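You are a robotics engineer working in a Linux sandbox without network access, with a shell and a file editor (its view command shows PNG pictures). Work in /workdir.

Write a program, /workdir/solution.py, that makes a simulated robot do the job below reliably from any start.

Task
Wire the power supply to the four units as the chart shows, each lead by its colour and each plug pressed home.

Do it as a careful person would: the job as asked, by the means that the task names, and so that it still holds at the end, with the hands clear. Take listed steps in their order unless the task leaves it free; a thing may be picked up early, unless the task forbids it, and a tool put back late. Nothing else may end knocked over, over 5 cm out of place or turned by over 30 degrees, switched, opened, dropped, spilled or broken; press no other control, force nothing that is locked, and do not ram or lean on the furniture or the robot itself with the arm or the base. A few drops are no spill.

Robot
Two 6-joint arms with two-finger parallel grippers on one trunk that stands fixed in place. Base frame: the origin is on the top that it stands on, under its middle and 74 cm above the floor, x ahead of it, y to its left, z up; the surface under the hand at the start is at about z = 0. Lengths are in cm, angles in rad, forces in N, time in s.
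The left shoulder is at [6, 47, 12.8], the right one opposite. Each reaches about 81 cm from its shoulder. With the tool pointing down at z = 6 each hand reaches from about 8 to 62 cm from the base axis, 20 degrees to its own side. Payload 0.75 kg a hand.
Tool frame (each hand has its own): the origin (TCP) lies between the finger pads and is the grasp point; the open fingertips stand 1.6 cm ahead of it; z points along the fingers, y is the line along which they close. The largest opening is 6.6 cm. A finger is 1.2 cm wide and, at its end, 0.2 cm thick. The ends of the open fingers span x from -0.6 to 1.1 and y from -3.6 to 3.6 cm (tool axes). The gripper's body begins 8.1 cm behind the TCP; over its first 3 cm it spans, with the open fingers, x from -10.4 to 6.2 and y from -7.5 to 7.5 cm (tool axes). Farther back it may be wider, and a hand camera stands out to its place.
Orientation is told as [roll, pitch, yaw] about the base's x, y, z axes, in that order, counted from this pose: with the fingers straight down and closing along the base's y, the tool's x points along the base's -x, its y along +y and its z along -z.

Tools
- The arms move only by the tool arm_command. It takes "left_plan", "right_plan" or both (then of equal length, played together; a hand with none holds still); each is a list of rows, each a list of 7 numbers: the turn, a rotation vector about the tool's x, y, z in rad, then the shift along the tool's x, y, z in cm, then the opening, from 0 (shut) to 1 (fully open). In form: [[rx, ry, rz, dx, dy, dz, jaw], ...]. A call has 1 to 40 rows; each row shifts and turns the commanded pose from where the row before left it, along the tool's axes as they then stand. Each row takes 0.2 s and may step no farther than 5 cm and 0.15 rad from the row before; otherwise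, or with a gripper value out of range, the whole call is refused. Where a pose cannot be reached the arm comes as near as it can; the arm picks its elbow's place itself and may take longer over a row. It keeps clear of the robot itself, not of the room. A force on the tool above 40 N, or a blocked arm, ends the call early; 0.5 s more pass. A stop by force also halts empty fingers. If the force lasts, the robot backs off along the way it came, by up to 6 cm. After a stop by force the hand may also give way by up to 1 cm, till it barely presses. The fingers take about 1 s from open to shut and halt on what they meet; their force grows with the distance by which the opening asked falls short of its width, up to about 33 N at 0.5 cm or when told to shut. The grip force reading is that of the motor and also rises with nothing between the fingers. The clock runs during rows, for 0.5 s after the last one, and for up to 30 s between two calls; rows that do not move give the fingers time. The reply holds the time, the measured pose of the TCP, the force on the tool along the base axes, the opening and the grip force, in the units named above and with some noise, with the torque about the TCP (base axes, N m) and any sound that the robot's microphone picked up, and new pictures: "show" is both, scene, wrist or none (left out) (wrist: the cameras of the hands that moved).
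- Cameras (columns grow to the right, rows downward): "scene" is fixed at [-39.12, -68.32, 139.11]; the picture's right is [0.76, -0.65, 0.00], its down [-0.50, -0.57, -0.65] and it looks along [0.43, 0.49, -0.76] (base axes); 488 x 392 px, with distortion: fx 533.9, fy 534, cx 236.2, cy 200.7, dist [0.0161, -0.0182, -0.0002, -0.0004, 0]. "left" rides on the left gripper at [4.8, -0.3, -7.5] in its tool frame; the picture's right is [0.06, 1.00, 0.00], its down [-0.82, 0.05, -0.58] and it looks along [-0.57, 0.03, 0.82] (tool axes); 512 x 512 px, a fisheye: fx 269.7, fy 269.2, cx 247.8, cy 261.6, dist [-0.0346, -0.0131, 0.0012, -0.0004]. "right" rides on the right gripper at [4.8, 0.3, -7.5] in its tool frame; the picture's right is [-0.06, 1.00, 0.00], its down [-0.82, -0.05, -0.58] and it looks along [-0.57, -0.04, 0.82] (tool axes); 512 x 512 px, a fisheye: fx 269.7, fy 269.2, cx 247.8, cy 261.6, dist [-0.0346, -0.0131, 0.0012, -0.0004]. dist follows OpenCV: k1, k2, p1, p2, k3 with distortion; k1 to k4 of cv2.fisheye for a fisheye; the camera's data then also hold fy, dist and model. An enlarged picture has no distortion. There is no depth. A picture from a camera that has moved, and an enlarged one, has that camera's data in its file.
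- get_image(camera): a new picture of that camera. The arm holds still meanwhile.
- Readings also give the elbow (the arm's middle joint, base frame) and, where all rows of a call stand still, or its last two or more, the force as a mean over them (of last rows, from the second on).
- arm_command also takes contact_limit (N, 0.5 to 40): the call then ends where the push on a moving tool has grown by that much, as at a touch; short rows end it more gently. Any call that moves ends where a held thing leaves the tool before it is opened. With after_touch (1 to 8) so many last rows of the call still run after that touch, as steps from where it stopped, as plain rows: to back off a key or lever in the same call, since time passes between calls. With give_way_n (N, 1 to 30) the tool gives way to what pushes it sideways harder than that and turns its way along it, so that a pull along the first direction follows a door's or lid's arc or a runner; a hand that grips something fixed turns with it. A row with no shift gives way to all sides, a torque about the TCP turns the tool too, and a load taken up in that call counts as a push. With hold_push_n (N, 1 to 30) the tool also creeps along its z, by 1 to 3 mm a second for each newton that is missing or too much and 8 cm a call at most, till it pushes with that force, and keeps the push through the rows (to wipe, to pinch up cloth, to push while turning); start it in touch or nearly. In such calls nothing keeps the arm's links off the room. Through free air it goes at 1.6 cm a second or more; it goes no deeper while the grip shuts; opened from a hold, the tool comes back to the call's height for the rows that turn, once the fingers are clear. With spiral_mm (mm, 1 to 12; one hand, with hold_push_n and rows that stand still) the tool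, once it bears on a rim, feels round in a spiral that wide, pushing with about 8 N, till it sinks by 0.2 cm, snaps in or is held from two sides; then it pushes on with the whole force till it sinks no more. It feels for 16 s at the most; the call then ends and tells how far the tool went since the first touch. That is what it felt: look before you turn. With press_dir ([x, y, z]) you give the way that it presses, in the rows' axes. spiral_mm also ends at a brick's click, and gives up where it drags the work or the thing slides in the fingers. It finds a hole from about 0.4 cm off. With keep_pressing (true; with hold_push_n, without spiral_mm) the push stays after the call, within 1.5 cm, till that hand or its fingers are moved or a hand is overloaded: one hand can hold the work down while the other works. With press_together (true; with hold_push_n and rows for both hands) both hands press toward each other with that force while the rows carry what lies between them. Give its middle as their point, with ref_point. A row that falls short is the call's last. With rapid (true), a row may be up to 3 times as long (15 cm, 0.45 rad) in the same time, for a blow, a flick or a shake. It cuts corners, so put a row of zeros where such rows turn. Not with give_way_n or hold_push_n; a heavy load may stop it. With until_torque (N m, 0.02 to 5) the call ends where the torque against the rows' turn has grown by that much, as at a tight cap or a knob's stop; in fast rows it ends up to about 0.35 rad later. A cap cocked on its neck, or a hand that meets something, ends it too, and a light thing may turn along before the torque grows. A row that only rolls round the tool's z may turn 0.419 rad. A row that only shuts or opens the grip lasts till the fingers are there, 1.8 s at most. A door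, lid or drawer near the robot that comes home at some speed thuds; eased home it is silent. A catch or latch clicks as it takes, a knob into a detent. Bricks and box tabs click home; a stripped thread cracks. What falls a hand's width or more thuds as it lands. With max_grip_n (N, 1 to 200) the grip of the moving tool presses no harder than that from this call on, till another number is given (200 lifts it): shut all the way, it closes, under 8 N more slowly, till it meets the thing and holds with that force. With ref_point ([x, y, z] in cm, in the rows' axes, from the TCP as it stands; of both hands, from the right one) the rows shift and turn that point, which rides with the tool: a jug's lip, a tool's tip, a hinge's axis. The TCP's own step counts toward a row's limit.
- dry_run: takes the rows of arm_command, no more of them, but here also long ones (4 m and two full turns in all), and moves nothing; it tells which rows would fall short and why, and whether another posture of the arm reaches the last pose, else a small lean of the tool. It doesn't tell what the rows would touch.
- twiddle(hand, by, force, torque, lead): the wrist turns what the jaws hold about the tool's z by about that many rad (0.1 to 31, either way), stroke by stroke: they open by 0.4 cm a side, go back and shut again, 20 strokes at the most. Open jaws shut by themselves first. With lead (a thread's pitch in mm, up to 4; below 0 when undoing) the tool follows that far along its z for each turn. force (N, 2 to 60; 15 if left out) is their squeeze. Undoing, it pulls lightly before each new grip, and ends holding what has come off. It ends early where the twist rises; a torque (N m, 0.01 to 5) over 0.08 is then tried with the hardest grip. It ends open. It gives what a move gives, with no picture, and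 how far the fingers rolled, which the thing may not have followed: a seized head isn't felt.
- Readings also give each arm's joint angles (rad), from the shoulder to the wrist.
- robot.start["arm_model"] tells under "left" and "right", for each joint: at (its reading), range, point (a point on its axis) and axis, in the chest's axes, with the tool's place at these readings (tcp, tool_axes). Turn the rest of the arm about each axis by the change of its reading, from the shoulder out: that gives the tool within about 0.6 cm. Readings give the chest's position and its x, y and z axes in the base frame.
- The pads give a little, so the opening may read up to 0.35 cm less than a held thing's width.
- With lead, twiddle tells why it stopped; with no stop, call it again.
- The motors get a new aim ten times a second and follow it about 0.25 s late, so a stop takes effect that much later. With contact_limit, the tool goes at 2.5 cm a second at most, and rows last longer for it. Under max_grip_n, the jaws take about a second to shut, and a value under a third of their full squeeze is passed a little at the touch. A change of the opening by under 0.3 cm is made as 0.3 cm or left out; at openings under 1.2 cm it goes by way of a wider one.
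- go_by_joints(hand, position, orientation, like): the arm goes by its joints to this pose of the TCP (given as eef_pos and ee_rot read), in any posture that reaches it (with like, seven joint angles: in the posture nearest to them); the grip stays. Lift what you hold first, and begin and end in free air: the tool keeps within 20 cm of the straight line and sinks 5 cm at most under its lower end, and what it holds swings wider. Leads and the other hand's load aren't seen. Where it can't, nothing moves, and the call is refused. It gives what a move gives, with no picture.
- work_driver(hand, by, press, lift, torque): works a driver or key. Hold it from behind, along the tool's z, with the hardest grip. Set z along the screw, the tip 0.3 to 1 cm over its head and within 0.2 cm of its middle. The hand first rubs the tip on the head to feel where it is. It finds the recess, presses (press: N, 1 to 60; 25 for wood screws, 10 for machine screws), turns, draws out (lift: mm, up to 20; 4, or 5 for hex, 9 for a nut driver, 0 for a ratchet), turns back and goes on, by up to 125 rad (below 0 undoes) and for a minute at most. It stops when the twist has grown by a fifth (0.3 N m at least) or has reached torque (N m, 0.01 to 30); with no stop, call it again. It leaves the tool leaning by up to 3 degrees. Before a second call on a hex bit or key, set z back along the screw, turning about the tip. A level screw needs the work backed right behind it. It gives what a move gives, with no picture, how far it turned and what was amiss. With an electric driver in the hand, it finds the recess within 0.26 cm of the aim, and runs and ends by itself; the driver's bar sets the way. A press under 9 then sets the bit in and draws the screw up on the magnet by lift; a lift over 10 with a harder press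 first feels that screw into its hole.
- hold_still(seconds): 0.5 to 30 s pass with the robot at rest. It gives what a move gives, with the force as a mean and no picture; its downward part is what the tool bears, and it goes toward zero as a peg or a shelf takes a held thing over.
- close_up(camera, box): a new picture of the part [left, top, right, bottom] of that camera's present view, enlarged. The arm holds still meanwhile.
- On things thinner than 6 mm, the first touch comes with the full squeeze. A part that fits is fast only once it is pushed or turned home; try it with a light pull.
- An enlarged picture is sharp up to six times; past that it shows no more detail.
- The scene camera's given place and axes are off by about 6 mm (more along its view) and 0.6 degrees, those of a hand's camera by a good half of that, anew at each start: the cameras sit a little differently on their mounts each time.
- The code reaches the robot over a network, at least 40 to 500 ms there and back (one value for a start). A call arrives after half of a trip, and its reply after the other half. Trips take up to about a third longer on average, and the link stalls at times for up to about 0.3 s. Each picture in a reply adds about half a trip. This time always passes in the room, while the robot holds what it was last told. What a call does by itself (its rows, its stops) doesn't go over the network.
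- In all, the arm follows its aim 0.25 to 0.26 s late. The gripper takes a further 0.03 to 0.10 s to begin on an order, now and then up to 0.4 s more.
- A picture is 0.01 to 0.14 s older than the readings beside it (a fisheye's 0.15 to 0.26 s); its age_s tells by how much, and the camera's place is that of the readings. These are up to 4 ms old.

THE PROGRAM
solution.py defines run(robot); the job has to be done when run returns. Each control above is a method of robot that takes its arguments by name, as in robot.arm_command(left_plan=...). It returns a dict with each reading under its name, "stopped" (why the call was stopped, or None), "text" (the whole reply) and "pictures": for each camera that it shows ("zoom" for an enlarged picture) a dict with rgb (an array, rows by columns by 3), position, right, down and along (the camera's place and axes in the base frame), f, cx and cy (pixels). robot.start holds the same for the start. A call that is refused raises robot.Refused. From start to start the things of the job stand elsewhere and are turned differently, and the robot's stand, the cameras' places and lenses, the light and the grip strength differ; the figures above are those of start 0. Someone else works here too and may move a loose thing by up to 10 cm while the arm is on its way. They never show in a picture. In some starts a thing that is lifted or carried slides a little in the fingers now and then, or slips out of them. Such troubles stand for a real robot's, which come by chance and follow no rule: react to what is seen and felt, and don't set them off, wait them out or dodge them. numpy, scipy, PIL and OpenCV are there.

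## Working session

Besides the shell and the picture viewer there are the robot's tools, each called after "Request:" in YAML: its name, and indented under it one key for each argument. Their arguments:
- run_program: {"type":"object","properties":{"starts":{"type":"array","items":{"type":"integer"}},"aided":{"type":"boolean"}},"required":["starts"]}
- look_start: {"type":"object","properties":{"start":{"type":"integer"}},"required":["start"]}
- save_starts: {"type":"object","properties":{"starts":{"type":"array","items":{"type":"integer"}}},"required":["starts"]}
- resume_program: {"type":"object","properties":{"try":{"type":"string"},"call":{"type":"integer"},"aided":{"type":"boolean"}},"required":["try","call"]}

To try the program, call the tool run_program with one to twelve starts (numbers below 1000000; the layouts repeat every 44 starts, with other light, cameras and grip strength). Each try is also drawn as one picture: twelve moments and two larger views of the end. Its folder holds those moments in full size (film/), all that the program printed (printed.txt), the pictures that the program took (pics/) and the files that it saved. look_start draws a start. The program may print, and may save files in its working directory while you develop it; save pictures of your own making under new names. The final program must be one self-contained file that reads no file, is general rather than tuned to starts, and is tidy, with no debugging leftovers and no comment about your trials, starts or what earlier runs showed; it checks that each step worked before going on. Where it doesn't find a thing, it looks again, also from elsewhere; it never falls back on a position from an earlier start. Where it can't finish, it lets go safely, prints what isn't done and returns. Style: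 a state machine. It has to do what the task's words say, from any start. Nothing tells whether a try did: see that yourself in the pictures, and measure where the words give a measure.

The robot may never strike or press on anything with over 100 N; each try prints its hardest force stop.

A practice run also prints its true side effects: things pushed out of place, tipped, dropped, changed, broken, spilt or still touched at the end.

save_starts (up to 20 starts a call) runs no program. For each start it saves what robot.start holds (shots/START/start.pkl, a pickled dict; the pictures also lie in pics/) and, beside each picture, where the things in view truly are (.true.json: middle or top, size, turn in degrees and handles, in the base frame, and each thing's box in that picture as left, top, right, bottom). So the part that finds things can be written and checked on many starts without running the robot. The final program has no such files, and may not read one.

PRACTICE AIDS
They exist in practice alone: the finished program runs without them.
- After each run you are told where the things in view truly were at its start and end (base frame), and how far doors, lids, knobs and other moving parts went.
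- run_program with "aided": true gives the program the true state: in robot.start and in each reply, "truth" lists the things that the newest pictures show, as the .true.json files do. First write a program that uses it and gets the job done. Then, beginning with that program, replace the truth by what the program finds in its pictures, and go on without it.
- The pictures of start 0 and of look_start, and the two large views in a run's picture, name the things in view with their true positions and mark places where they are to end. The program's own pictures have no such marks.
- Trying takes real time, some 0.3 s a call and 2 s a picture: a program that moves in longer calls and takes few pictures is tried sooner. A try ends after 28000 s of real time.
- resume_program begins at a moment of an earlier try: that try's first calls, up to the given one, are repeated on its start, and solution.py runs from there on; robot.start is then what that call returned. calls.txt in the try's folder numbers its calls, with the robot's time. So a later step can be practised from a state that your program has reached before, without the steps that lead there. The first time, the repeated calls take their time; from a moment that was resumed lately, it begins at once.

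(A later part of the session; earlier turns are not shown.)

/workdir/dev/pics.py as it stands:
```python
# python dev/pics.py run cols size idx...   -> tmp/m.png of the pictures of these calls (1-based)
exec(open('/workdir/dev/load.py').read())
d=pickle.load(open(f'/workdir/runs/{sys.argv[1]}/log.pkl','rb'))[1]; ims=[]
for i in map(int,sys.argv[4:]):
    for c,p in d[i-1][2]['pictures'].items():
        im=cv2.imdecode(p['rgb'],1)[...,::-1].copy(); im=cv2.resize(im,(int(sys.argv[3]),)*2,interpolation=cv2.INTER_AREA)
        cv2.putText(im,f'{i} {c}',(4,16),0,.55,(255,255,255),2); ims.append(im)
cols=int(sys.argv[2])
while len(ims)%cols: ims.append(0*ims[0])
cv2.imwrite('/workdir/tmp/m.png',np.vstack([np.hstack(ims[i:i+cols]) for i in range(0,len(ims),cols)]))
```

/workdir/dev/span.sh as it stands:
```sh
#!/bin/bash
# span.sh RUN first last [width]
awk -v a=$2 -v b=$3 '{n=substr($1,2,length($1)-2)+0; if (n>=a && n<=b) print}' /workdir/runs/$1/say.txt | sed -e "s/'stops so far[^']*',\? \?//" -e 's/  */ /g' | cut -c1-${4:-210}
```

```bash
cd /workdir && ./dev/span.sh 037_start26 289 410 215 | grep -vE "look (left|right)|== choose|relax" | cut -c1-215
```

```text
[290] feel [ 0. 0. 10.] [33.73 1.33 18.5 ] [ 1.1 1.7 -5.7]
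[290] == find_plugs green t=527 wall=1218
[294] note red ['[20.19 -8.49 1.43] ax[-0.97 0.23 -0.09] s0.96', '[ 19.92 -12.51 1.98] ax[-0.97 0.2 -0.12] s0.96'] 2 TRUE [19.0, -8.7, 0.7] y79 t90 [18.2, -12.8, 0.7] y79 t90
[294] note green [] 0 TRUE [46.6, -13.4, 0.7] y-9 t86 [37.1, 3.0, 6.0] y110 t0
[298] note red ['[ 19.74 -12.44 1.9 ] ax[-0.97 0.2 -0.1 ] s0.96', '[20.07 -8.41 1.4 ] ax[-0.97 0.23 -0.07] s0.96'] 2 TRUE [19.0, -8.7, 0.7] y79 t90 [18.2, -12.8, 0.7] y79 t90
[298] note green [] 0 TRUE [46.6, -13.4, 0.7] y-9 t86 [37.1, 3.0, 6.0] y110 t0
[302] note red ['[ 19.74 -12.44 1.9 ] ax[-0.97 0.2 -0.1 ] s0.96', '[20.07 -8.41 1.4 ] ax[-0.97 0.23 -0.07] s0.96'] 1 TRUE [19.0, -8.7, 0.7] y79 t90 [18.2, -12.8, 0.7] y79 t90
[302] note green ['[ 48. -13.94 0.66] ax[-0.68 -0.68 0.26] s0.77'] 1 TRUE [46.6, -13.4, 0.7] y-9 t86 [37.1, 3.0, 6.0] y110 t0
[306] note red ['[19.96 -8.29 1.07] ax[-0.97 0.23 -0.02] s0.95', '[ 20.09 -12.39 1.82] ax[-0.98 0.19 -0.11] s0.93'] 2 TRUE [19.0, -8.7, 0.7] y79 t90 [18.2, -12.8, 0.7] y79 t90
[306] note green ['[ 46.97 -13.46 0.83] ax[-0.16 -0.99 -0.05] s0.95'] 1 TRUE [46.6, -13.4, 0.7] y-9 t86 [37.1, 3.0, 6.0] y110 t0
[306] == make_plan green t=559 wall=1268
[306] == plan_tug green t=559 wall=1269
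[312] note red ['[ 17.83 -12.65 0.09] ax[-0.97 0.23 0.11] s0.97', '[18.76 -8.44 0.1 ] ax[-0.97 0.22 0.12] s0.97'] 2 TRUE [19.0, -8.7, 0.7] y79 t90 [18.2, -12.8, 0.7] y79 t90
[312] note green ['[ 47. -13.63 0.75] ax[-0.15 -0.98 -0.08] s0.97'] 1 TRUE [46.6, -13.4, 0.7] y-9 t86 [37.1, 3.0, 6.0] y110 t0
[312] traced 3333333333333332223333333233 under 0 foot 0.7
[312] plan right 70 cost 16.8 green [ 47. -13.63 0.75] [ 37.7 -17.22 0.64] overhang 13.3 
[312] == pinch_cord green t=572 wall=1293
[317] bear 10.0 [48.74 -4.54 8.65]
[319] grip 0.0 0.21 [48.67 -4.81 7.86]
[320] == relay green t=596 wall=1332
[320] !! SETBACK relay the right arm has no free way []
[320] == recover green t=596 wall=1332
[322] == relay green t=600 wall=1352
[322] !! SETBACK relay the right arm has no free way []
[322] == recover green t=600 wall=1352
[324] == relay green t=604 wall=1370
[324] !! SETBACK relay the right arm has no free way []
[324] == recover green t=604 wall=1370
[325] feel [-0. -0. -6.] [45.94 -3.05 20.16] [0.5 0.5 3.6]
[327] grip 2.6 2.56 [45.82 -3.12 19.92]
[328] == find_plugs green t=613 wall=1405
[332] note red ['[ 17.83 -12.65 0.09] ax[-0.97 0.23 0.11] s0.97', '[20.37 -8.36 1.5 ] ax[-0.98 0.14 -0.13] s0.95'] 1 TRUE [19.0, -8.7, 0.7] y79 t90 [18.2, -12.8, 0.7] y79 t90
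[332] note green ['[45.58 -0.9 1.82] ax[-0.26 -0.65 -0.71] s0.97'] 1 TRUE [45.0, -0.6, 1.6] y61 t50 [37.2, 2.9, 6.0] y110 t3
[332] == make_plan green t=622 wall=1424
[332] plan left 36 cost 19.4 green [45.58 -0.9 1.82] BRUSH 
[332] == pick green t=622 wall=1425
[335] loose [43.59 -3.69 0.64] ax[-0.32 -0.92 -0.22] s0.97 inhand [ 3.5 0.23 10.04] F 4.8 TRUE [42.9, -3.3, 0.9] y101 t78 [37.2, 2.9, 6.0] y110 t3
[335] !! SETBACK pick the green plug lies too close to something []
[335] == recover green t=632 wall=1439
[337] grip 2.6 2.62 [44.28 1.75 9.82]
[339] feel [-0.25 0.29 8. ] [43.37 3.04 20.79] [-2.5 3.3 -6.1]
[339] == find_plugs green t=641 wall=1461
[343] note red ['[ 19.22 -12.36 1.06] ax[-0.97 0.24 0.06] s0.97', '[20.96 -7.74 1.81] ax[-0.98 0.2 0.01] s0.96'] 2 TRUE [19.0, -8.7, 0.7] y79 t90 [18.2, -12.8, 0.7] y79 t90
[343] note green ['[43.39 -3.35 1.68] ax[-0.31 -0.83 -0.47] s0.95'] 1 TRUE [42.8, -3.3, 1.0] y97 t74 [37.2, 2.9, 6.0] y110 t3
[343] == make_plan green t=649 wall=1473
[343] plan right 105 cost 31.2 green [43.39 -3.35 1.68] [ 37.78 -17.19 0.64] 
[343] == pick green t=649 wall=1474
[346] loose [44.06 -2.43 0.64] ax[-0.38 -0.92 -0.02] s0.90 inhand [-0.35 -0.66 9.86] F 2.1 TRUE [42.8, -3.3, 1.0] y97 t74 [37.2, 2.9, 6.0] y110 t3
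[348] loose [43.6 -3.21 0.69] ax[-0.33 -0.9 -0.28] s0.97 inhand [ 1.38 -0.06 3.64] F -0.7 TRUE [42.8, -3.3, 1.0] y97 t74 [37.2, 2.9, 6.0] y110 t3
[350] loose [44.06 -2.3 0.64] ax[-0.38 -0.92 -0.1 ] s0.89 inhand [-1.13 -0.2 2.27] F -2.9 TRUE [42.8, -3.3, 1.0] y97 t74 [37.2, 2.9, 6.0] y110 t3
[352] loose [43.69 -2.99 0.64] ax[-0.35 -0.91 -0.2 ] s0.95 inhand [1.1 0.11 3.22] F 0.0 TRUE [42.8, -3.3, 1.0] y97 t74 [37.2, 2.9, 6.0] y110 t3
[354] loose [43.97 -2.48 0.64] ax[-0.37 -0.92 -0.1 ] s0.92 inhand [-0.66 -0.24 1.87] F -4.0 TRUE [42.8, -3.3, 1.0] y97 t74 [37.2, 2.9, 6.0] y110 t3
[358] loose [43.77 -2.86 0.64] ax[-0.35 -0.91 -0.21] s0.96 inhand [0.54 0.14 1.29] F 2.1 TRUE [42.8, -3.3, 1.0] y97 t74 [37.2, 2.9, 6.0] y110 t3
[361] loose [43.89 -2.61 0.64] ax[-0.35 -0.92 -0.19] s0.95 inhand [0.44 0.18 1.36] F 8.7 TRUE [42.8, -3.3, 1.0] y97 t74 [37.2, 2.9, 6.0] y110 t3
[362] grip 0.0 1.16 [43.92 -2.78 2.04]
[363] picked 1.16 [0.44 0.18 1.36] ax[ 0.97 -0.01 -0.26] s0.95
[363] == relay green t=680 wall=1524
[368] grip 2.6 2.55 [ 37.66 -16.99 2.09]
[369] == find_plugs green t=692 wall=1558
[373] note red ['[ 18.9 -12.77 0.73] ax[-0.98 0.2 0. ] s0.97', '[20.96 -7.74 1.81] ax[-0.98 0.2 0.01] s0.96'] 2 TRUE [19.0, -8.7, 0.7] y79 t90 [18.2, -12.8, 0.7] y79 t90
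[373] note green ['[40.02 -5.55 1.32] ax[-0.65 -0.75 -0.12] s0.94'] 1 TRUE [39.3, -5.3, 0.9] y112 t78 [37.2, 2.9, 6.0] y110 t3
[377] note red ['[19.6 -8.57 0.66] ax[-0.98 0.21 0. ] s0.98', '[ 18.73 -12.65 0.67] ax[-0.98 0.21 0.01] s0.97'] 2 TRUE [19.0, -8.7, 0.7] y79 t90 [18.2, -12.8, 0.7] y79 t90
[377] note green ['[40. -5.4 1.04] ax[-0.67 -0.72 -0.2 ] s0.95'] 1 TRUE [39.3, -5.3, 0.9] y112 t78 [37.2, 2.9, 6.0] y110 t3
[377] == make_plan green t=706 wall=1582
[377] plan right 105 cost 30.7 green [40. -5.4 1.04] [ 37.82 -17.16 0.64] 
[377] == pick green t=706 wall=1582
[379] loose [40.39 -5.04 0.64] ax[-0.68 -0.72 -0.13] s0.94 inhand [ 0.07 -0.1 9.19] F 4.2 TRUE [39.3, -5.3, 0.9] y112 t78 [37.2, 2.9, 6.0] y110 t3
[381] loose [40.42 -5.03 0.64] ax[-0.68 -0.71 -0.17] s0.94 inhand [-0.31 -0.14 3.67] F -0.2 TRUE [39.3, -5.3, 0.9] y112 t78 [37.2, 2.9, 6.0] y110 t3
[386] loose [40.6 -4.87 0.64] ax[-0.68 -0.71 -0.15] s0.91 inhand [ 0. -0.07 1.51] F 8.3 TRUE [39.3, -5.3, 0.9] y112 t78 [37.2, 2.9, 6.0] y110 t3
[389] loose [40.58 -4.91 0.64] ax[-0.68 -0.71 -0.15] s0.91 inhand [ 0.12 -0.08 1.45] F 12.8 TRUE [39.3, -5.3, 0.9] y112 t78 [37.2, 2.9, 6.0] y110 t3
[392] loose [40.57 -4.91 0.64] ax[-0.69 -0.71 -0.14] s0.92 inhand [ 0.3 -0.1 1.38] F 19.6 TRUE [39.3, -5.3, 0.9] y112 t78 [37.2, 2.9, 6.0] y110 t3
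[395] loose [40.58 -4.9 0.64] ax[-0.69 -0.71 -0.13] s0.93 inhand [ 0.41 -0.1 1.32] F 20.8 TRUE [39.3, -5.3, 0.9] y112 t78 [37.2, 2.9, 6.0] y110 t3
[396] grip 0.0 1.16 [41.04 -5.16 2.01]
[397] picked 1.16 [ 0.41 -0.1 1.32] ax[ 0.96 0. -0.28] s0.93
[397] == relay green t=734 wall=1630
[402] grip 2.6 2.55 [ 37.53 -17.04 2.2 ]
[403] == find_plugs green t=745 wall=1660
[407] note red ['[19.6 -8.57 0.66] ax[-0.98 0.21 0. ] s0.98', '[ 18.75 -12.69 0.6 ] ax[-0.98 0.17 0.04] s0.97'] 2 TRUE [19.0, -8.7, 0.7] y79 t90 [18.2, -12.8, 0.7] y79 t90
[407] note green ['[40.26 -5.37 0.97] ax[-0.54 -0.84 0.04] s0.89'] 1 TRUE [39.5, -5.3, 0.8] y130 t83 [37.1, 2.9, 6.0] y109 t2
```

```bash
cd /workdir && cat src/65_planner.py
```

```text
# ---------------------------------------------------------------- planning for one arm

# A grasp's angle lies between the fingers and the plug's pin, which then points to the camera's side.
SEATING_ANGLES = rad([28, 36, 44, 52, 58, 64])
CARRYING_ANGLES = rad([40, 52, 70, 90, 105, -70, -90, -105])
NARROW_OPENING, PINCH_OPENING, FULL_OPENING = 1.9, 2.6, 6.6
FINGERTIP, APPROACH, BACK_OFF, RELIEF_GRIP, HOVER, TETHER = 1.6, 7.0, 4.0, -1.93, 3.7, 20.0
Grasp = namedtuple("Grasp", "cost pose angle opening")


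def by_cost(option):
    return option[0]


def stacked(poses):
    return np.array([pose.R for pose in poses]), np.array([pose.p for pose in poses])


def grasp_pose(plug, closing, angle, opening=PINCH_OPENING):
    """The tool round the plug, closing about along the given line, as deep as what it rests on lets it go."""
    y = unit(closing - (closing @ plug.axis) * plug.axis)
    if abs(plug.axis[2]) < 0.6 and abs(y[2]) < 0.2:
        flat = unit(np.cross(UP, plug.axis))
        y = flat * np.sign(flat @ y)
    z = np.cos(angle) * plug.axis + np.sin(angle) * np.cross(plug.axis, y)
    R = np.column_stack([np.cross(y, z), y, z])
    middle = plug.at(-0.15)
    lowest = middle[2] - plug.floor + min(-0.6 * R[2, 0], 0.8 * R[2, 0]) - abs(y[2]) * opening / 2
    depth = np.clip((lowest + 0.1) / max(-z[2], 0.1), 0.0, 0.55)
    return Pose(R, middle - (FINGERTIP - depth) * z)


def lying_grasp(angle):
    """The grasp of a plug that lies on the table at the origin, pointing along x, and that plug as it is held."""
    plug = Plug(BODY_RADIUS * UP, [1, 0, 0])
    pose = grasp_pose(plug, np.array([0, -np.sign(angle), 0]), angle)
    return pose, plug.moved(pose.inverse())


def grasp_angle(held):
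    return np.arctan2(held.axis[0], held.axis[2])


def bite(held):
    """How far the fingertips' corners reach beyond the held plug's axis."""
    onward = np.sign(held.axis[0]) * np.cross(held.axis, [0.0, 1.0, 0.0])
    return np.max((FINGER_HULL[:2] - held.centre) @ onward)


def held_by_relief(angle):
    """The plug in the tool's frame with the fingertips round its strain relief, where they bear on its shoulder."""
    axis = np.array([np.sin(angle), 0.0, np.cos(angle)])
    return Plug(np.array([0.45, 0.0, 1.3]) - RELIEF_GRIP * axis, axis)


def seating_pose(held, plug, turned):
    """The tool's pose, near the axes turned, that puts the held plug (tool frame) where plug is."""
    R = turn_onto(turned @ held.axis, plug.axis) @ turned
    return Pose(R, plug.centre - R @ held.centre)


def cord_side(R):
    """The level direction in which the cord leaves a hand that holds a plug with its pin to the camera's side."""
    return unit(np.cross(R[..., 1], UP))


def winding_cost(angle):
    """A cord that is drawn this far round from the cord's side wraps the fingers and hides the pin."""
    return np.clip((np.abs(angle) - rad(60)) / rad(40), 0, 4) ** 2


def carrying_cost(anchor, start, start_side, end, end_side):
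    """The cost of the winding that a cord tied at anchor gets on the direct way from start to end."""
    swing = wrapped(heading_of(anchor - end) - heading_of(anchor - start))
    wound = wrapped(heading_of(anchor - start) - heading_of(start_side)) + swing \
        - wrapped(heading_of(end_side) - heading_of(start_side))
    return winding_cost(wound) + 0.3 * winding_cost(swing)


def tether_cost(anchor, R, p, held):
    """The cost of a way for a plug whose cord ends at anchor.

    An anchor above the base's top is a seated plug, which must not be pulled at. Its cord stands in an arch, which
    the gripper's rail would pick up if the hand turned low down."""
    seated, stretch = anchor[2] > TOP + 2, norm(p + R @ held.at(RELIEF_END) - anchor, axis=1)
    if seated and stretch.max() > max(TETHER + 3, stretch[0] + 0.5):
        return np.inf
    sides = np.unwrap(heading_of(held.axis[0] * cord_side(R)))
    wound = np.unwrap(wrapped(heading_of(anchor - p) - sides))
    return np.clip(stretch - TETHER + 1, 0, None).sum() + winding_cost(wound).max() \
        + seated * np.abs(np.diff(sides)) @ np.clip((anchor[2] + 10 - p[1:, 2]) / 5, 0, 1.5)


class Planner:
    """Rates tool poses and ways between them for one arm; the lower a cost the better, inf is impossible."""

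    def __init__(self, room, kinematics):
        self.room, self.kinematics = room, kinematics

    def slack(self, R, p):
        """How far the arm is from being stretched, from a joint's end and from a straight wrist; 1 is ample."""
        q, _, _, spare = self.kinematics.solve(R, p)
        to_limit = np.minimum(q - self.kinematics.low, self.kinematics.high - q).min(axis=-1)
        return np.stack([(spare - 1.2) / 6.5, (to_limit - 0.06) / 0.35, (q[..., 4] - 0.15) / 0.45], axis=-1)

    def strain(self, R, p):
        slack = self.slack(R, p)
        return np.where(slack.min(axis=-1) > 0.1, 1.5 * np.sum(np.clip(1 - slack, 0, 1) ** 2, axis=-1), np.inf)

    def _balls(self, R, p, opening, held):
        balls = hand_balls(opening, held)
        _, elbow, wrist, _ = self.kinematics.solve(R, p)
        forearm = wrist[:, None] + np.array([0.2, 0.4, 0.6, 0.8])[:, None] * (elbow - wrist)[:, None]
        centres = np.concatenate([p[:, None] + np.einsum("nij,bj->nbi", R, balls[:, :3]), forearm], axis=1)
        return centres, np.r_[balls[:, 3], [FOREARM_RADIUS] * 4]

    def clearance(self, R, p, opening, held=None, but=None):
        """How far the hand stays from hard things; the fingers' ends alone may reach the table or the base's top."""
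        centres, radii = self._balls(R, p, opening, held)
        centres[..., 2] += np.where(radii < 1.0, np.where(centres[..., 2] > TOP - 0.3, 0.7, 0.0), 0.0)
        above = centres[..., 2] + np.where(radii < 1.0, 1.0, 0.0)
        return (np.minimum(self.room.distance(centres, but), above) - radii).min(axis=1)

    def drop(self, pose, opening, held):
        """How far the hand can sink from pose before it or the held plug meets something."""
        depths = np.arange(0.0, pose.p[2] + 1, 0.5)
        gaps = self.clearance(*stacked([pose.shifted(-depth * UP) for depth in depths]), opening, held)
        return depths[np.argmax(gaps < 1.5)]

    def brushing(self, R, p, opening, cords):
        """Roughly how many cm of the cords the hand would push aside."""
        raised = np.concatenate([cord[cord[:, 2] > 1.5] for cord in cords] + [np.zeros((0, 3))])
        if not len(raised):
            return np.zeros(len(p))
        centres, radii = self._balls(R, p, opening, None)
        gaps = (cdist(centres.reshape(-1, 3), raised).reshape(len(p), -1, len(raised)) - radii[:, None]).min(axis=1)
        return np.clip(1 - gaps / 2, 0, 1.5).sum(axis=1)

    def cost(self, R, p, opening=PINCH_OPENING, cords=(), but=None, room=0.25):
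        total = self.strain(R, p)
        able = np.isfinite(total)
        if able.any():
            spare = self.clearance(R[able], p[able], opening, but=but) - room
            total[able] += np.where(spare > 0, 1 / (0.3 + np.clip(spare, 0, 3)), np.inf) \
                + 0.27 * self.brushing(R[able], p[able], opening, cords)
        return total

    def allows(self, pose, opening, but=None):
        """Whether a pose that has come about unplanned will just do."""
        R, p = stacked([pose])
        return self.slack(R, p).min() > 0 and self.clearance(R, p, opening, but=but)[0] > -0.15

    def _with_access(self, R, p, shifts, opening, cords, but):
        """The cost of poses that the hand also has to reach from the shifted ones."""
        costs = self.cost(R, p, opening, cords, but)
        for shift in shifts:
            able = np.isfinite(costs)
            if able.any():
                costs[able] += 0.3 * self.cost(R[able], (p + shift)[able], opening, cords, but)
        return costs

    def grasp_costs(self, R, p, opening=PINCH_OPENING, but=None):
        return self._with_access(R, p, (-APPROACH * R[..., 2], 5 * UP), opening, self.room.cords(), but)

    def lying_costs(self, places, headings, angle):
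        """The cost of that grasp for plugs lying at the places."""
        pose, spins = lying_grasp(angle)[0], turns_about(UP, headings)
        return self.grasp_costs(spins @ pose.R, places + spins @ pose.p)

    def grasps(self, plug, angles):
        """The best grasp of the plug at each of the angles that has one."""
        flat, other = across(plug.axis)
        closings = [np.cos(a) * flat + np.sin(a) * other for a in np.arange(24) * np.pi / 12]

        def best(angle, opening):
            poses = [grasp_pose(plug, closing, angle, opening) for closing in closings]
            R, p = stacked(poses)
            bites = np.array([bite(plug.moved(pose.inverse())) for pose in poses])
            lowest = p[:, 2] + FINGERTIP * R[:, 2, 2] - np.abs(R[:, 2, 1]) * opening / 2
            usable = (lowest > plug.floor - 0.2) & (bites > min(0.3, plug.centre[2])) & (R[:, 2, 2] < -0.35)
            costs = np.where(usable, 2 * np.abs(R[:, 2, 1]) + 10 * np.clip(0.6 - bites, 0, None), np.inf)
            if usable.any():
                costs[usable] += self.grasp_costs(R[usable], p[usable], opening, plug.centre)
            return Grasp(costs.min() + PINCH_OPENING - opening, poses[costs.argmin()], angle, opening)

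        found = [min(best(angle, PINCH_OPENING), best(angle, NARROW_OPENING), key=by_cost) for angle in angles]
        return [grasp for grasp in found if np.isfinite(grasp.cost)]

    def seatings(self, number, held, partner=None):
        """Costs, axes and places of the tool, all round the socket, with the held plug pressed home.

        A plug that stands under the fingers hides the socket from the hand's camera."""
        home = self.room.home(number)
        R = turns_about(UP, np.arange(36) * np.pi / 18) @ turn_onto(held.axis, -UP)
        p = home.centre - R @ held.centre
        cords = self.room.cords() + ([] if partner is None else [cord_between(home, self.room.home(partner))])
        costs = self._with_access(R, p, (2 * HOVER * UP, -APPROACH * R[..., 2]), PINCH_OPENING, cords, home.centre)
        for other in set(self.room.seated) - {number}:
            way = self.room.socket(number) - self.room.socket(other)
            costs += 12 * (norm(way) < 8) * np.clip(1.5 - angle_between(way, cord_side(R)) / rad(15), 0, 1)
        return costs, R, p

    def retreat(self, pose):
        """The shift that takes the open fingers off a plug: along them if it can, so that no cord stays hooked."""
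        back, inward = -pose.R[:, 2], unit((self.kinematics.shoulder - pose.p) * [1, 1, 0])
        shifts = np.array([BACK_OFF * back + 0.5 * UP, 2 * back + 3 * UP, 4 * UP + inward, 3 * (UP + inward)])
        return shifts[np.argmax(np.isfinite(self.strain(np.array([pose.R] * len(shifts)), pose.p + shifts)))]

    def way_up(self, pose, opening):
        """The shift that lifts the hand out from among the cords, or as far as the arm can."""
        R, p = stacked([self._raised(pose.R, pose.p, pose.p[2] + rise) for rise in np.arange(0.0, 17.0, 2.0)])
        beyond_reach = np.r_[np.isinf(self.strain(R, p))[1:], True]
        return p[np.argmax((self.brushing(R, p, opening, self.room.cords()) < 1) | beyond_reach)] - pose.p

    def sidesteps(self, pose, opening):
        """Free level shifts for a hand that has caught in the cords, those that lead out of them first."""
        shifts = 6 * level(np.arange(8) * np.pi / 4)
        R = np.array([pose.R] * len(shifts))
        costs = sum(self.cost(R, pose.p + share * shifts, opening, self.room.cords(), room=0.0) for share in (0.5, 1))
        return shifts[np.argsort(costs)[:np.isfinite(costs).sum()]]

    def _leg(self, start, end, style):
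        """Tool poses from start to end: straight, by the joints, or straight but turned as by the joints."""
        q0, q1 = (self.kinematics.solve(pose.R, pose.p)[0] for pose in (start, end))
        offset = start.offset_to(end)
        count = int(max(norm(offset[:3]) / 3, norm(offset[3:]) / 0.13,
                        0 if style == "straight" else np.abs(q1 - q0).max() / 0.13)) + 1
        shares = np.arange(1, count + 1) / count
        if style == "straight":
            return [start.nudged(offset * share) for share in shares]
        swung = [self.kinematics.forward(q0 + (q1 - q0) * share)[0] for share in shares[:-1]] + [end]
        if style == "joints":
            return swung
        return [Pose(pose.R, start.p + offset[:3] * share) for pose, share in zip(swung, shares)]

    def _raised(self, R, p, height):
        """The pose lifted to that height, and drawn in toward the shoulder where the arm is too short for that."""
        if height <= p[2]:
            return Pose(R, p)
        p = np.array([p[0], p[1], height])
        lacking = max(0.0, 3.0 - self.kinematics.solve(R, p)[3])
        return Pose(R, p + 1.5 * lacking * unit((self.kinematics.shoulder - p) * [1, 1, 0]))

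    def _ways(self, start, goal, heights, bulge):
        """Ways that rise to one of the heights, cross in a bulge and come down; the hand may turn as it rises."""
        def crossing(first):
            poses = self._leg(first, last, style)
            detours = bulge * np.sin(np.linspace(0, np.pi, len(poses) + 1)[1:])
            return [pose.shifted([detour, 0, 0]) for pose, detour in zip(poses, detours)] \
                + self._leg(last, goal, "straight")

        clear = start.shifted(4 * UP)
        for height, style in itertools.product(heights, ("straight", "turned", "joints")):
            above, last = self._raised(start.R, start.p, height), self._raised(goal.R, goal.p, height)
            yield self._leg(start, above, "straight") + crossing(above)
            if height > clear.p[2] + 4:
                for R in (goal.R, turn_onto(start.R[:, 2], -UP) @ start.R):
                    above = self._raised(R, start.p, height)
                    yield self._leg(start, clear, "straight") + self._leg(clear, above, style) + crossing(above)

    def route(self, start, goal, opening, held=None, anchor=None, heights=(0, 12, 15, 19, 24, 30, 36), bulge=0.0):
        """The best free way from start to goal, with the held plug's cord ending at anchor; None if there is none."""
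        ends = self.clearance(*stacked([start, goal]), opening, held)
        if ends[1] < -0.5:
            return None
        cords, best, least = self.room.cords(), None, np.inf
        for poses in self._ways(start, goal, heights, bulge):
            R, p = stacked([start] + poses)
            slack, steps = self.slack(R, p), np.diff(self.kinematics.solve(R, p)[0], axis=0)
            if np.any(slack < np.minimum(slack[0], 0) - 0.03) or np.abs(steps).max() > 0.45:
                continue
            needed = np.minimum(1.2, np.minimum(ends[0] + 0.1 * norm(p - start.p, axis=1),
                                                ends[1] + 0.1 * norm(p - goal.p, axis=1)) - 0.4)
            gaps = self.clearance(R, p, opening, held)
            if np.any(gaps < needed):
                continue
            sweeps = norm(np.diff(p[:, :2], axis=0), axis=1) + 12 * norm(np.diff(R, axis=0), axis=(1, 2))
            cost = 0.1 * len(poses) + 0.06 * np.sum(np.clip(4 - gaps, 0, 4) ** 2) \
                + self.brushing(R[1:], p[1:], opening, cords) @ (0.1 + 0.15 * sweeps)
            if anchor is not None:
                cost += tether_cost(anchor, R, p, held)
            if cost < least:
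                best, least = poses, cost
        if best is None and bulge < 10:
            return self.route(start, goal, opening, held, anchor, heights, bulge + 6)
        return best

    def viewpoints(self, start, target, distance, mount, taken=(), pitches=(42, 20, 0, -20)):
        """Costs and tool poses that show target from that far, unlike the sight lines taken; the handiest first."""
        sight = np.array([-np.sin(rad(18)), 0.0, np.cos(rad(18))])
        R = np.array([tool_axes(yaw, pitch) for yaw in np.arange(12) * np.pi / 6 for pitch in rad(pitches)])
        eyes = target - distance * R @ sight
        p = eyes - R @ mount.p
        now = self.kinematics.solve(start.R, start.p)[0]
        costs = self.cost(R, p, FULL_OPENING, self.room.cords() * 3, room=2.0) \
            + 0.4 * np.abs(self.kinematics.solve(R, p)[0] - now).max(axis=1) + 0.02 * norm(p - start.p, axis=1) \
            + 3 * np.array([behind_blocks(self.room.calibration.base(), eye, target) for eye in eyes])
        for line in taken:
            costs += 6 * np.clip(1 - angle_between(target - eyes, line) / rad(35), 0, 1)
        return [(costs[k], Pose(R[k], p[k])) for k in np.argsort(costs) if np.isfinite(costs[k])]
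```

```bash
cd /workdir && python dev/pics.py 037_start26 3 420 304 306 371 373 375 377 && ./dev/span.sh 037_start26 552 700 200 | grep -vE "look (left|right)|== choose|relax|note red|== make|== find" | cut -c1-170
```

```text
[553] grip 2.6 2.56 [38.3 23.22 6.66]
[555] feel [0. 0. 6.] [40.94 24.96 14.79] [ 1.5 0. -6.6]
[559] note green ['[39.61 -6. 0.62] ax[-0.59 -0.8 0.12] s0.78'] 1 TRUE [39.0, -5.8, 0.8] y135 t83 [37.1, 3.0, 6.0] y110 t1
[559] plan right 105 cost 30.7 green [39.61 -6. 0.62] [25. -9.95 0.64] 
[559] == pick green t=1008 wall=2223
[562] loose [39.69 -5.88 0.64] ax[-0.52 -0.85 -0.08] s0.96 inhand [-0.08 0.02 8.34] F 3.7 TRUE [39.0, -5.8, 0.8] y135 t83 [37.1, 3.0, 6.0] y110 t1
[564] loose [39.95 -5.52 0.64] ax[-0.54 -0.84 0.08] s0.91 inhand [-0.81 -0.08 2.94] F -3.5 TRUE [39.0, -5.8, 0.8] y135 t83 [37.1, 3.0, 6.0] y110 t1
[569] loose [39.83 -5.68 0.64] ax[-0.52 -0.85 -0.06] s0.95 inhand [0.33 0.08 1.31] F 4.6 TRUE [39.0, -5.8, 0.8] y135 t83 [37.1, 3.0, 6.0] y110 t1
[572] loose [39.95 -5.56 0.64] ax[-0.52 -0.85 -0.05] s0.94 inhand [0.49 0.11 1.33] F 12.7 TRUE [39.0, -5.8, 0.8] y135 t83 [37.1, 3.0, 6.0] y110 t1
[575] loose [39.93 -5.57 0.64] ax[-0.54 -0.84 -0.05] s0.95 inhand [0.48 0.12 1.34] F 15.0 TRUE [39.0, -5.8, 0.8] y135 t83 [37.1, 3.0, 6.0] y110 t1
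[578] loose [39.91 -5.62 0.64] ax[-0.51 -0.86 -0.07] s0.91 inhand [0.57 0.13 1.31] F 17.4 TRUE [39.0, -5.8, 0.8] y135 t83 [37.1, 3.0, 6.0] y110 t1
[579] grip 0.0 1.16 [40.49 -5.76 2.05]
[580] picked 1.16 [0.57 0.13 1.31] ax[ 0.97 -0. -0.25] s0.91
[580] == relay green t=1039 wall=2276
[585] grip 2.6 2.55 [25.27 -9.91 2.13]
[590] note green ['[40.64 6.45 4.67] ax[ 0.21 0.3 -0.93] s0.94'] 1 TRUE [35.7, -3.4, 0.8] y92 t82 [37.1, 3.0, 6.0] y110 t1
[595] note green ['[40.64 6.45 4.67] ax[ 0.21 0.3 -0.93] s0.94'] 0 TRUE [35.7, -3.4, 0.8] y92 t82 [37.1, 3.0, 6.0] y110 t1
[599] note green ['[36.34 -3.54 0.58] ax[-0.89 -0.42 -0.17] s0.98'] 1 TRUE [35.7, -3.4, 0.8] y92 t82 [37.1, 3.0, 6.0] y110 t1
[599] plan right 105 cost 33.6 green [36.34 -3.54 0.58] [25.01 -9.95 0.64] 
[599] == pick green t=1075 wall=2337
[602] loose [36.77 -3.41 0.64] ax[-0.91 -0.42 -0.05] s0.94 inhand [-0.12 -0.04 8.64] F 4.1 TRUE [35.7, -3.4, 0.8] y92 t82 [37.1, 3.0, 6.0] y110 t1
[604] loose [36.79 -3.43 0.64] ax[-0.91 -0.41 -0.06] s0.95 inhand [-0.25 -0.01 3.74] F -0.2 TRUE [35.7, -3.4, 0.8] y92 t82 [37.1, 3.0, 6.0] y110 t1
[609] loose [36.78 -3.52 0.64] ax[-0.89 -0.41 -0.18] s0.93 inhand [0.47 0.22 1.35] F 8.9 TRUE [35.7, -3.5, 0.8] y90 t82 [37.1, 3.0, 6.0] y110 t1
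[612] loose [37.03 -3.42 0.64] ax[-0.92 -0.4 -0.03] s0.93 inhand [0.51 0.14 1.29] F 14.4 TRUE [35.7, -3.5, 0.8] y83 t82 [37.1, 3.0, 6.0] y110 t1
[615] loose [36.91 -3.52 0.64] ax[-0.91 -0.41 -0.06] s0.94 inhand [0.56 0.21 1.24] F 13.7 TRUE [35.7, -3.6, 0.8] y88 t82 [37.1, 3.0, 6.0] y110 t1
[618] loose [36.84 -3.57 0.64] ax[-0.91 -0.41 -0.05] s0.92 inhand [0.59 0.19 1.22] F 16.5 TRUE [35.7, -3.6, 0.8] y89 t83 [37.1, 3.0, 6.0] y110 t1
[619] grip 0.0 1.16 [37.24 -3.66 2. ]
[620] picked 1.16 [0.59 0.19 1.22] ax[ 0.96 0. -0.27] s0.92
[620] == relay green t=1109 wall=2410
[625] grip 2.6 2.56 [ 25.26 -10. 2.09]
[630] note green ['[40.25 5.88 4.67] ax[-0.36 -0.43 -0.83] s0.94'] 1 TRUE [35.5, -3.7, 0.8] y96 t83 [37.1, 3.0, 6.0] y109 t1
[634] note green ['[36.1 -3.82 0.79] ax[-0.84 -0.42 -0.33] s0.95'] 1 TRUE [35.5, -3.7, 0.8] y96 t83 [37.1, 3.0, 6.0] y109 t1
[638] note green ['[36.2 -4.06 1.18] ax[-0.89 -0.38 -0.27] s0.93'] 1 TRUE [35.5, -3.7, 0.8] y96 t83 [37.1, 3.0, 6.0] y109 t1
[638] plan right 64 cost 10.7 green [36.2 -4.06 1.18] BRUSH 
[638] == pick green t=1144 wall=2472
[640] loose [36.11 -3.77 0.95] ax[-0.89 -0.36 -0.3 ] s0.96 inhand [-0.11 0.02 9.04] F 4.2 TRUE [35.5, -3.7, 0.8] y96 t83 [37.1, 3.0, 6.0] y109 t1
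[642] loose [36.13 -3.75 0.79] ax[-0.88 -0.35 -0.31] s0.96 inhand [0.25 0.04 4.55] F 4.5 TRUE [35.5, -3.7, 0.8] y96 t83 [37.1, 3.0, 6.0] y109 t1
[647] loose [36.2 -3.69 0.64] ax[-0.89 -0.41 -0.22] s0.90 inhand [-0.01 -0.11 1.71] F 7.3 TRUE [35.5, -3.7, 0.8] y96 t83 [37.1, 3.0, 6.0] y109 t1
[650] loose [36.15 -3.69 0.64] ax[-0.88 -0.44 -0.17] s0.89 inhand [ 0.01 -0.11 1.73] F 10.7 TRUE [35.5, -3.7, 0.8] y96 t83 [37.1, 3.0, 6.0] y109 t1
[653] loose [36.15 -3.73 0.64] ax[-0.89 -0.43 -0.18] s0.89 inhand [ 0.04 -0.11 1.75] F 14.8 TRUE [35.5, -3.7, 0.8] y96 t83 [37.1, 3.0, 6.0] y109 t1
[656] loose [36.15 -3.73 0.64] ax[-0.89 -0.43 -0.17] s0.89 inhand [ 0.05 -0.1 1.75] F 20.6 TRUE [35.5, -3.7, 0.8] y96 t83 [37.1, 3.0, 6.0] y109 t1
[656] !! SETBACK pick the fingers meet something beside the green plug []
[656] == recover green t=1166 wall=2508
[658] grip 2.6 2.51 [36.77 -3.84 2.33]
[660] feel [-0.29 -0.37 8. ] [38.18 -6.01 12.34] [ 2. 2.7 -6.2]
[664] note green ['[36.26 -4.08 1.29] ax[-0.88 -0.36 -0.3 ] s0.90'] 1 TRUE [35.5, -3.7, 0.8] y96 t83 [37.1, 3.0, 6.0] y109 t1
[664] plan right 58 cost 9.5 green [36.26 -4.08 1.29] BRUSH 
[664] == pick green t=1184 wall=2534
[666] loose [36.11 -3.91 1.15] ax[-0.88 -0.31 -0.37] s0.97 inhand [0.04 0.14 9.01] F 4.7 TRUE [35.5, -3.7, 0.8] y96 t83 [37.1, 3.0, 6.0] y109 t1
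[668] loose [36.09 -3.61 0.68] ax[-0.88 -0.34 -0.32] s0.95 inhand [-0.09 0.82 3.25] F -3.3 TRUE [35.5, -3.7, 0.8] y96 t83 [37.1, 3.0, 6.0] y109 t1
[670] loose [36.1 -3.71 0.65] ax[-0.89 -0.37 -0.27] s0.96 inhand [ 0.05 -0.66 3.73] F -0.4 TRUE [35.5, -3.7, 0.8] y96 t83 [37.1, 3.0, 6.0] y109 t1
[672] loose [36.02 -3.71 0.64] ax[-0.89 -0.42 -0.19] s0.95 inhand [ 0.21 -0.31 3.04] F 0.1 TRUE [35.5, -3.7, 0.8] y96 t83 [37.1, 3.0, 6.0] y109 t1
[674] loose [36.09 -3.67 0.67] ax[-0.89 -0.38 -0.25] s0.97 inhand [ 0.25 -0.03 3.19] F 3.1 TRUE [35.5, -3.7, 0.8] y96 t83 [37.1, 3.0, 6.0] y109 t1
[678] loose [36.08 -3.96 0.64] ax[-0.91 -0.41 -0.07] s0.94 inhand [0.53 0.35 2.06] F 10.1 TRUE [35.5, -3.9, 0.7] y109 t88 [37.1, 3.0, 6.0] y110 t1
[681] loose [36.05 -3.94 0.64] ax[-0.9 -0.43 -0.11] s0.94 inhand [0.56 0.3 2.11] F 7.3 TRUE [35.4, -3.9, 0.8] y94 t85 [37.1, 3.0, 6.0] y110 t1
[684] loose [36.05 -3.95 0.64] ax[-0.9 -0.41 -0.13] s0.95 inhand [0.57 0.3 2.1 ] F 11.6 TRUE [35.4, -3.9, 0.8] y94 t85 [37.1, 3.0, 6.0] y110 t1
[687] loose [36.07 -3.98 0.64] ax[-0.9 -0.42 -0.11] s0.93 inhand [0.58 0.3 2.06] F 16.3 TRUE [35.5, -3.9, 0.7] y98 t85 [37.1, 3.0, 6.0] y110 t1
[688] !! SETBACK pick the green plug keeps moving away []
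[688] == recover green t=1213 wall=2589
[690] grip 2.6 2.49 [37.36 -4.34 2.35]
[695] note green ['[36.04 -4.02 0.97] ax[-0.89 -0.43 -0.17] s0.95'] 1 TRUE [35.4, -3.9, 0.8] y89 t84 [37.1, 3.0, 6.0] y110 t1
[695] plan right 64 cost 14.1 green [36.04 -4.02 0.97] BRUSH 
[695] == pick green t=1226 wall=2612
[697] loose [35.86 -3.92 0.64] ax[-0.9 -0.37 -0.24] s0.97 inhand [-0.29 0.24 8.87] F 0.8 TRUE [35.4, -3.9, 0.8] y89 t84 [37.1, 3.0, 6.0] y110 t1
[699] loose [35.94 -3.79 0.6 ] ax[-0.88 -0.39 -0.26] s0.94 inhand [0.32 0.59 3.39] F -3.4 TRUE [35.4, -3.9, 0.8] y89 t84 [37.1, 3.0, 6.0] y110 t1
```

View /workdir/tmp/m.png

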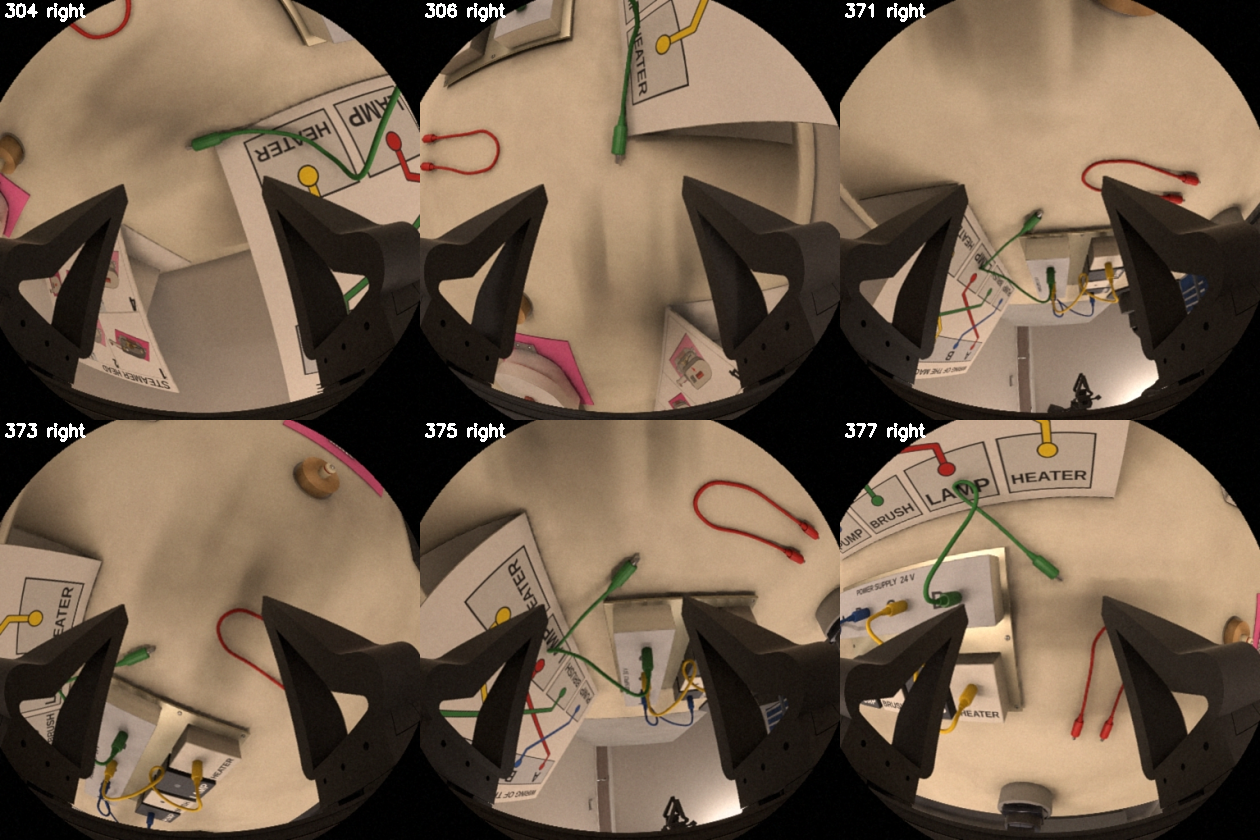

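```bash
cd /workdir && python dev/pics.py 037_start26 3 420 652 653 686 && cat dev/landings.py && sed -n 1,75p src/40_plug.py
```

```text
import re,glob,sys,numpy as np
np.set_printoptions(precision=1,suppress=True)
f=lambda s:np.array([float(x) for x in re.findall(r'-?\d+\.?\d*',s)])
rows=[]
for path in sorted(glob.glob(f'/workdir/runs/{sys.argv[1]}_*/say.txt')):
    for l in open(path):
        if ' plan left' in l or ' plan right' in l: w=l.split(); plan=(w[2],w[3],w[6],l.split(']')[2].strip())
        if ' landing ' in l: spot=f(l.split('landing')[1].split('ax')[0])
        if ' landed ' in l:
            t=[(f(a),int(y),int(tt)) for a,y,tt in re.findall(r'(\[[^\]]*\]) y(-?\d+) t(\d+)',l.split('TRUE')[1])]
            if len(t)<2: continue
            t.sort(key=lambda x:x[0][2]); tw,held=t
            a=spot[:2]-held[0][:2]; b=tw[0][:2]-held[0][:2]; h=lambda v:np.degrees(np.arctan2(v[1],v[0]))
            rows.append((plan[3],f"{path.split('/')[3][9:]:>3} {l.split()[0]:6} {plan[0]:5} {plan[1]} {plan[3]:7} bearing {h(a):5.0f} -> {h(b):5.0f} ({(h(b)-h(a)+180)%360-180:4.0f}) reach {np.linalg.norm(b):4.1f} tilt {tw[2]} z {tw[0][2]}"))
for _,r in sorted(rows): print(r)


# ---------------------------------------------------------------- plugs

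# The plug's profile: places along it, counted from its middle toward the pin, and radii.
PIN = np.array([(2.27, 0.157), (2.105, 0.272), (1.345, 0.272)])
BODY = np.array([(1.345, 0.562), (1.227, 0.639), (-1.106, 0.639), (-1.33, 0.528)])
RELIEF = np.array([(-1.33, 0.392), (-2.27, 0.282)])
CORD = np.array([(-2.27, 0.18), (-3.2, 0.18)])
PIN_TIP, BODY_FRONT, BODY_REAR, RELIEF_END = PIN[0, 0], BODY[0, 0], BODY[-1, 0], RELIEF[-1, 0]
BODY_RADIUS, CORD_RADIUS, HOME_DEPTH = BODY[1, 1], CORD[0, 1], PIN_TIP - BODY_FRONT

# Balls that cover a plug's coloured parts and the start of its cord: places along it and radii.
PLUG_COVER = np.array([(0.85, 0.76), (0.3, 0.74), (-0.3, 0.74), (-0.85, 0.74), (-1.6, 0.5), (-2.1, 0.42), (-2.6, 0.32),
                       (-3.1, 0.32)])

# Where the outline is sampled: along the sides, and at angles (degrees) round each chamfered end.
SIDE_SAMPLES = np.array([(along, BODY_RADIUS) for along in np.linspace(-1.0, 1.1, 8)]
                        + [(along, np.interp(-along, -RELIEF[:, 0], RELIEF[:, 1])) for along in (-1.75, -2.1)]
                        + [(along, PIN[1, 1]) for along in (1.75, 1.95)])
END_SAMPLES = [(PIN[0], PIN[1], (15, 35, 55, 72, 85)), (BODY[0], BODY[1], (25, 45, 62, 80)),
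               (BODY[3], BODY[2], (12, 25, 45, 62)), (RELIEF[1], RELIEF[1], (40,))]


class Plug:
    """A plug's middle and the direction in which its pin points."""

    def __init__(self, centre, axis, score=0.0):
        self.centre, self.axis, self.score = np.array(centre, float), unit(axis), score

    def at(self, along):
        return self.centre + np.multiply.outer(along, self.axis)

    def moved(self, pose):
        return Plug(pose(self.centre), pose.R @ self.axis, self.score)

    def swung(self, rotvec, pivot):
        axis = turn(rotvec) @ self.axis
        return Plug(self.at(pivot) - pivot * axis, axis)

    @property
    def tip(self):
        return self.at(PIN_TIP)

    @property
    def floor(self):
        """The height of whatever the plug rests on."""
        return max(0.0, min(self.centre[2] - BODY_RADIUS, self.tip[2]))

    def settled(self, eye):
        """A plug that seems to lie just off the table or the base's top, moved onto it along the line of sight."""
        sight, height = self.centre - eye, self.centre[2] - BODY_RADIUS
        gaps = [gap for gap in (height, height - TOP) if -0.45 < gap < 0.65 and abs(self.axis[2]) < 0.25]
        if not gaps or unit(sight)[2] > -0.3:
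            return self
        return Plug(self.centre - sight * gaps[0] / sight[2], self.axis, self.score)


def plug_outline(centres, axes, eye):
    """Points on each plug's outline as seen from eye, their outward directions, and which part colour from none."""
    c, a = centres[:, None], axes[:, None]
    sight = unit(c - eye)
    facing = np.sum(sight * a, axis=2)
    side = unit(np.cross(a, sight))
    along, radii = np.vstack([SIDE_SAMPLES, SIDE_SAMPLES * [1, -1]]).T
    points, normals = [c + along[:, None] * a + radii[:, None] * side], [np.sign(radii)[:, None] * side]
    coloured = [(along < BODY_FRONT) & ((along > BODY_REAR) | (np.abs(facing) < 0.7))]
    for (end, rim), (start, radius), angles in END_SAMPLES:
        angles = rad(np.r_[angles, 180 - np.array(angles)])[:, None]
        sight = unit(c + end * a - eye)
        ahead = np.sign(end) * unit(a - np.sum(a * sight, axis=2, keepdims=True) * sight)
        outward = np.cos(angles) * side + np.sin(angles) * ahead
        lengthwise = np.sum(outward * a, axis=2, keepdims=True)
        radial = outward - lengthwise * a
        on_face = np.abs(lengthwise * (end - start)) > norm(radial, axis=2, keepdims=True) * (radius - rim)
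```

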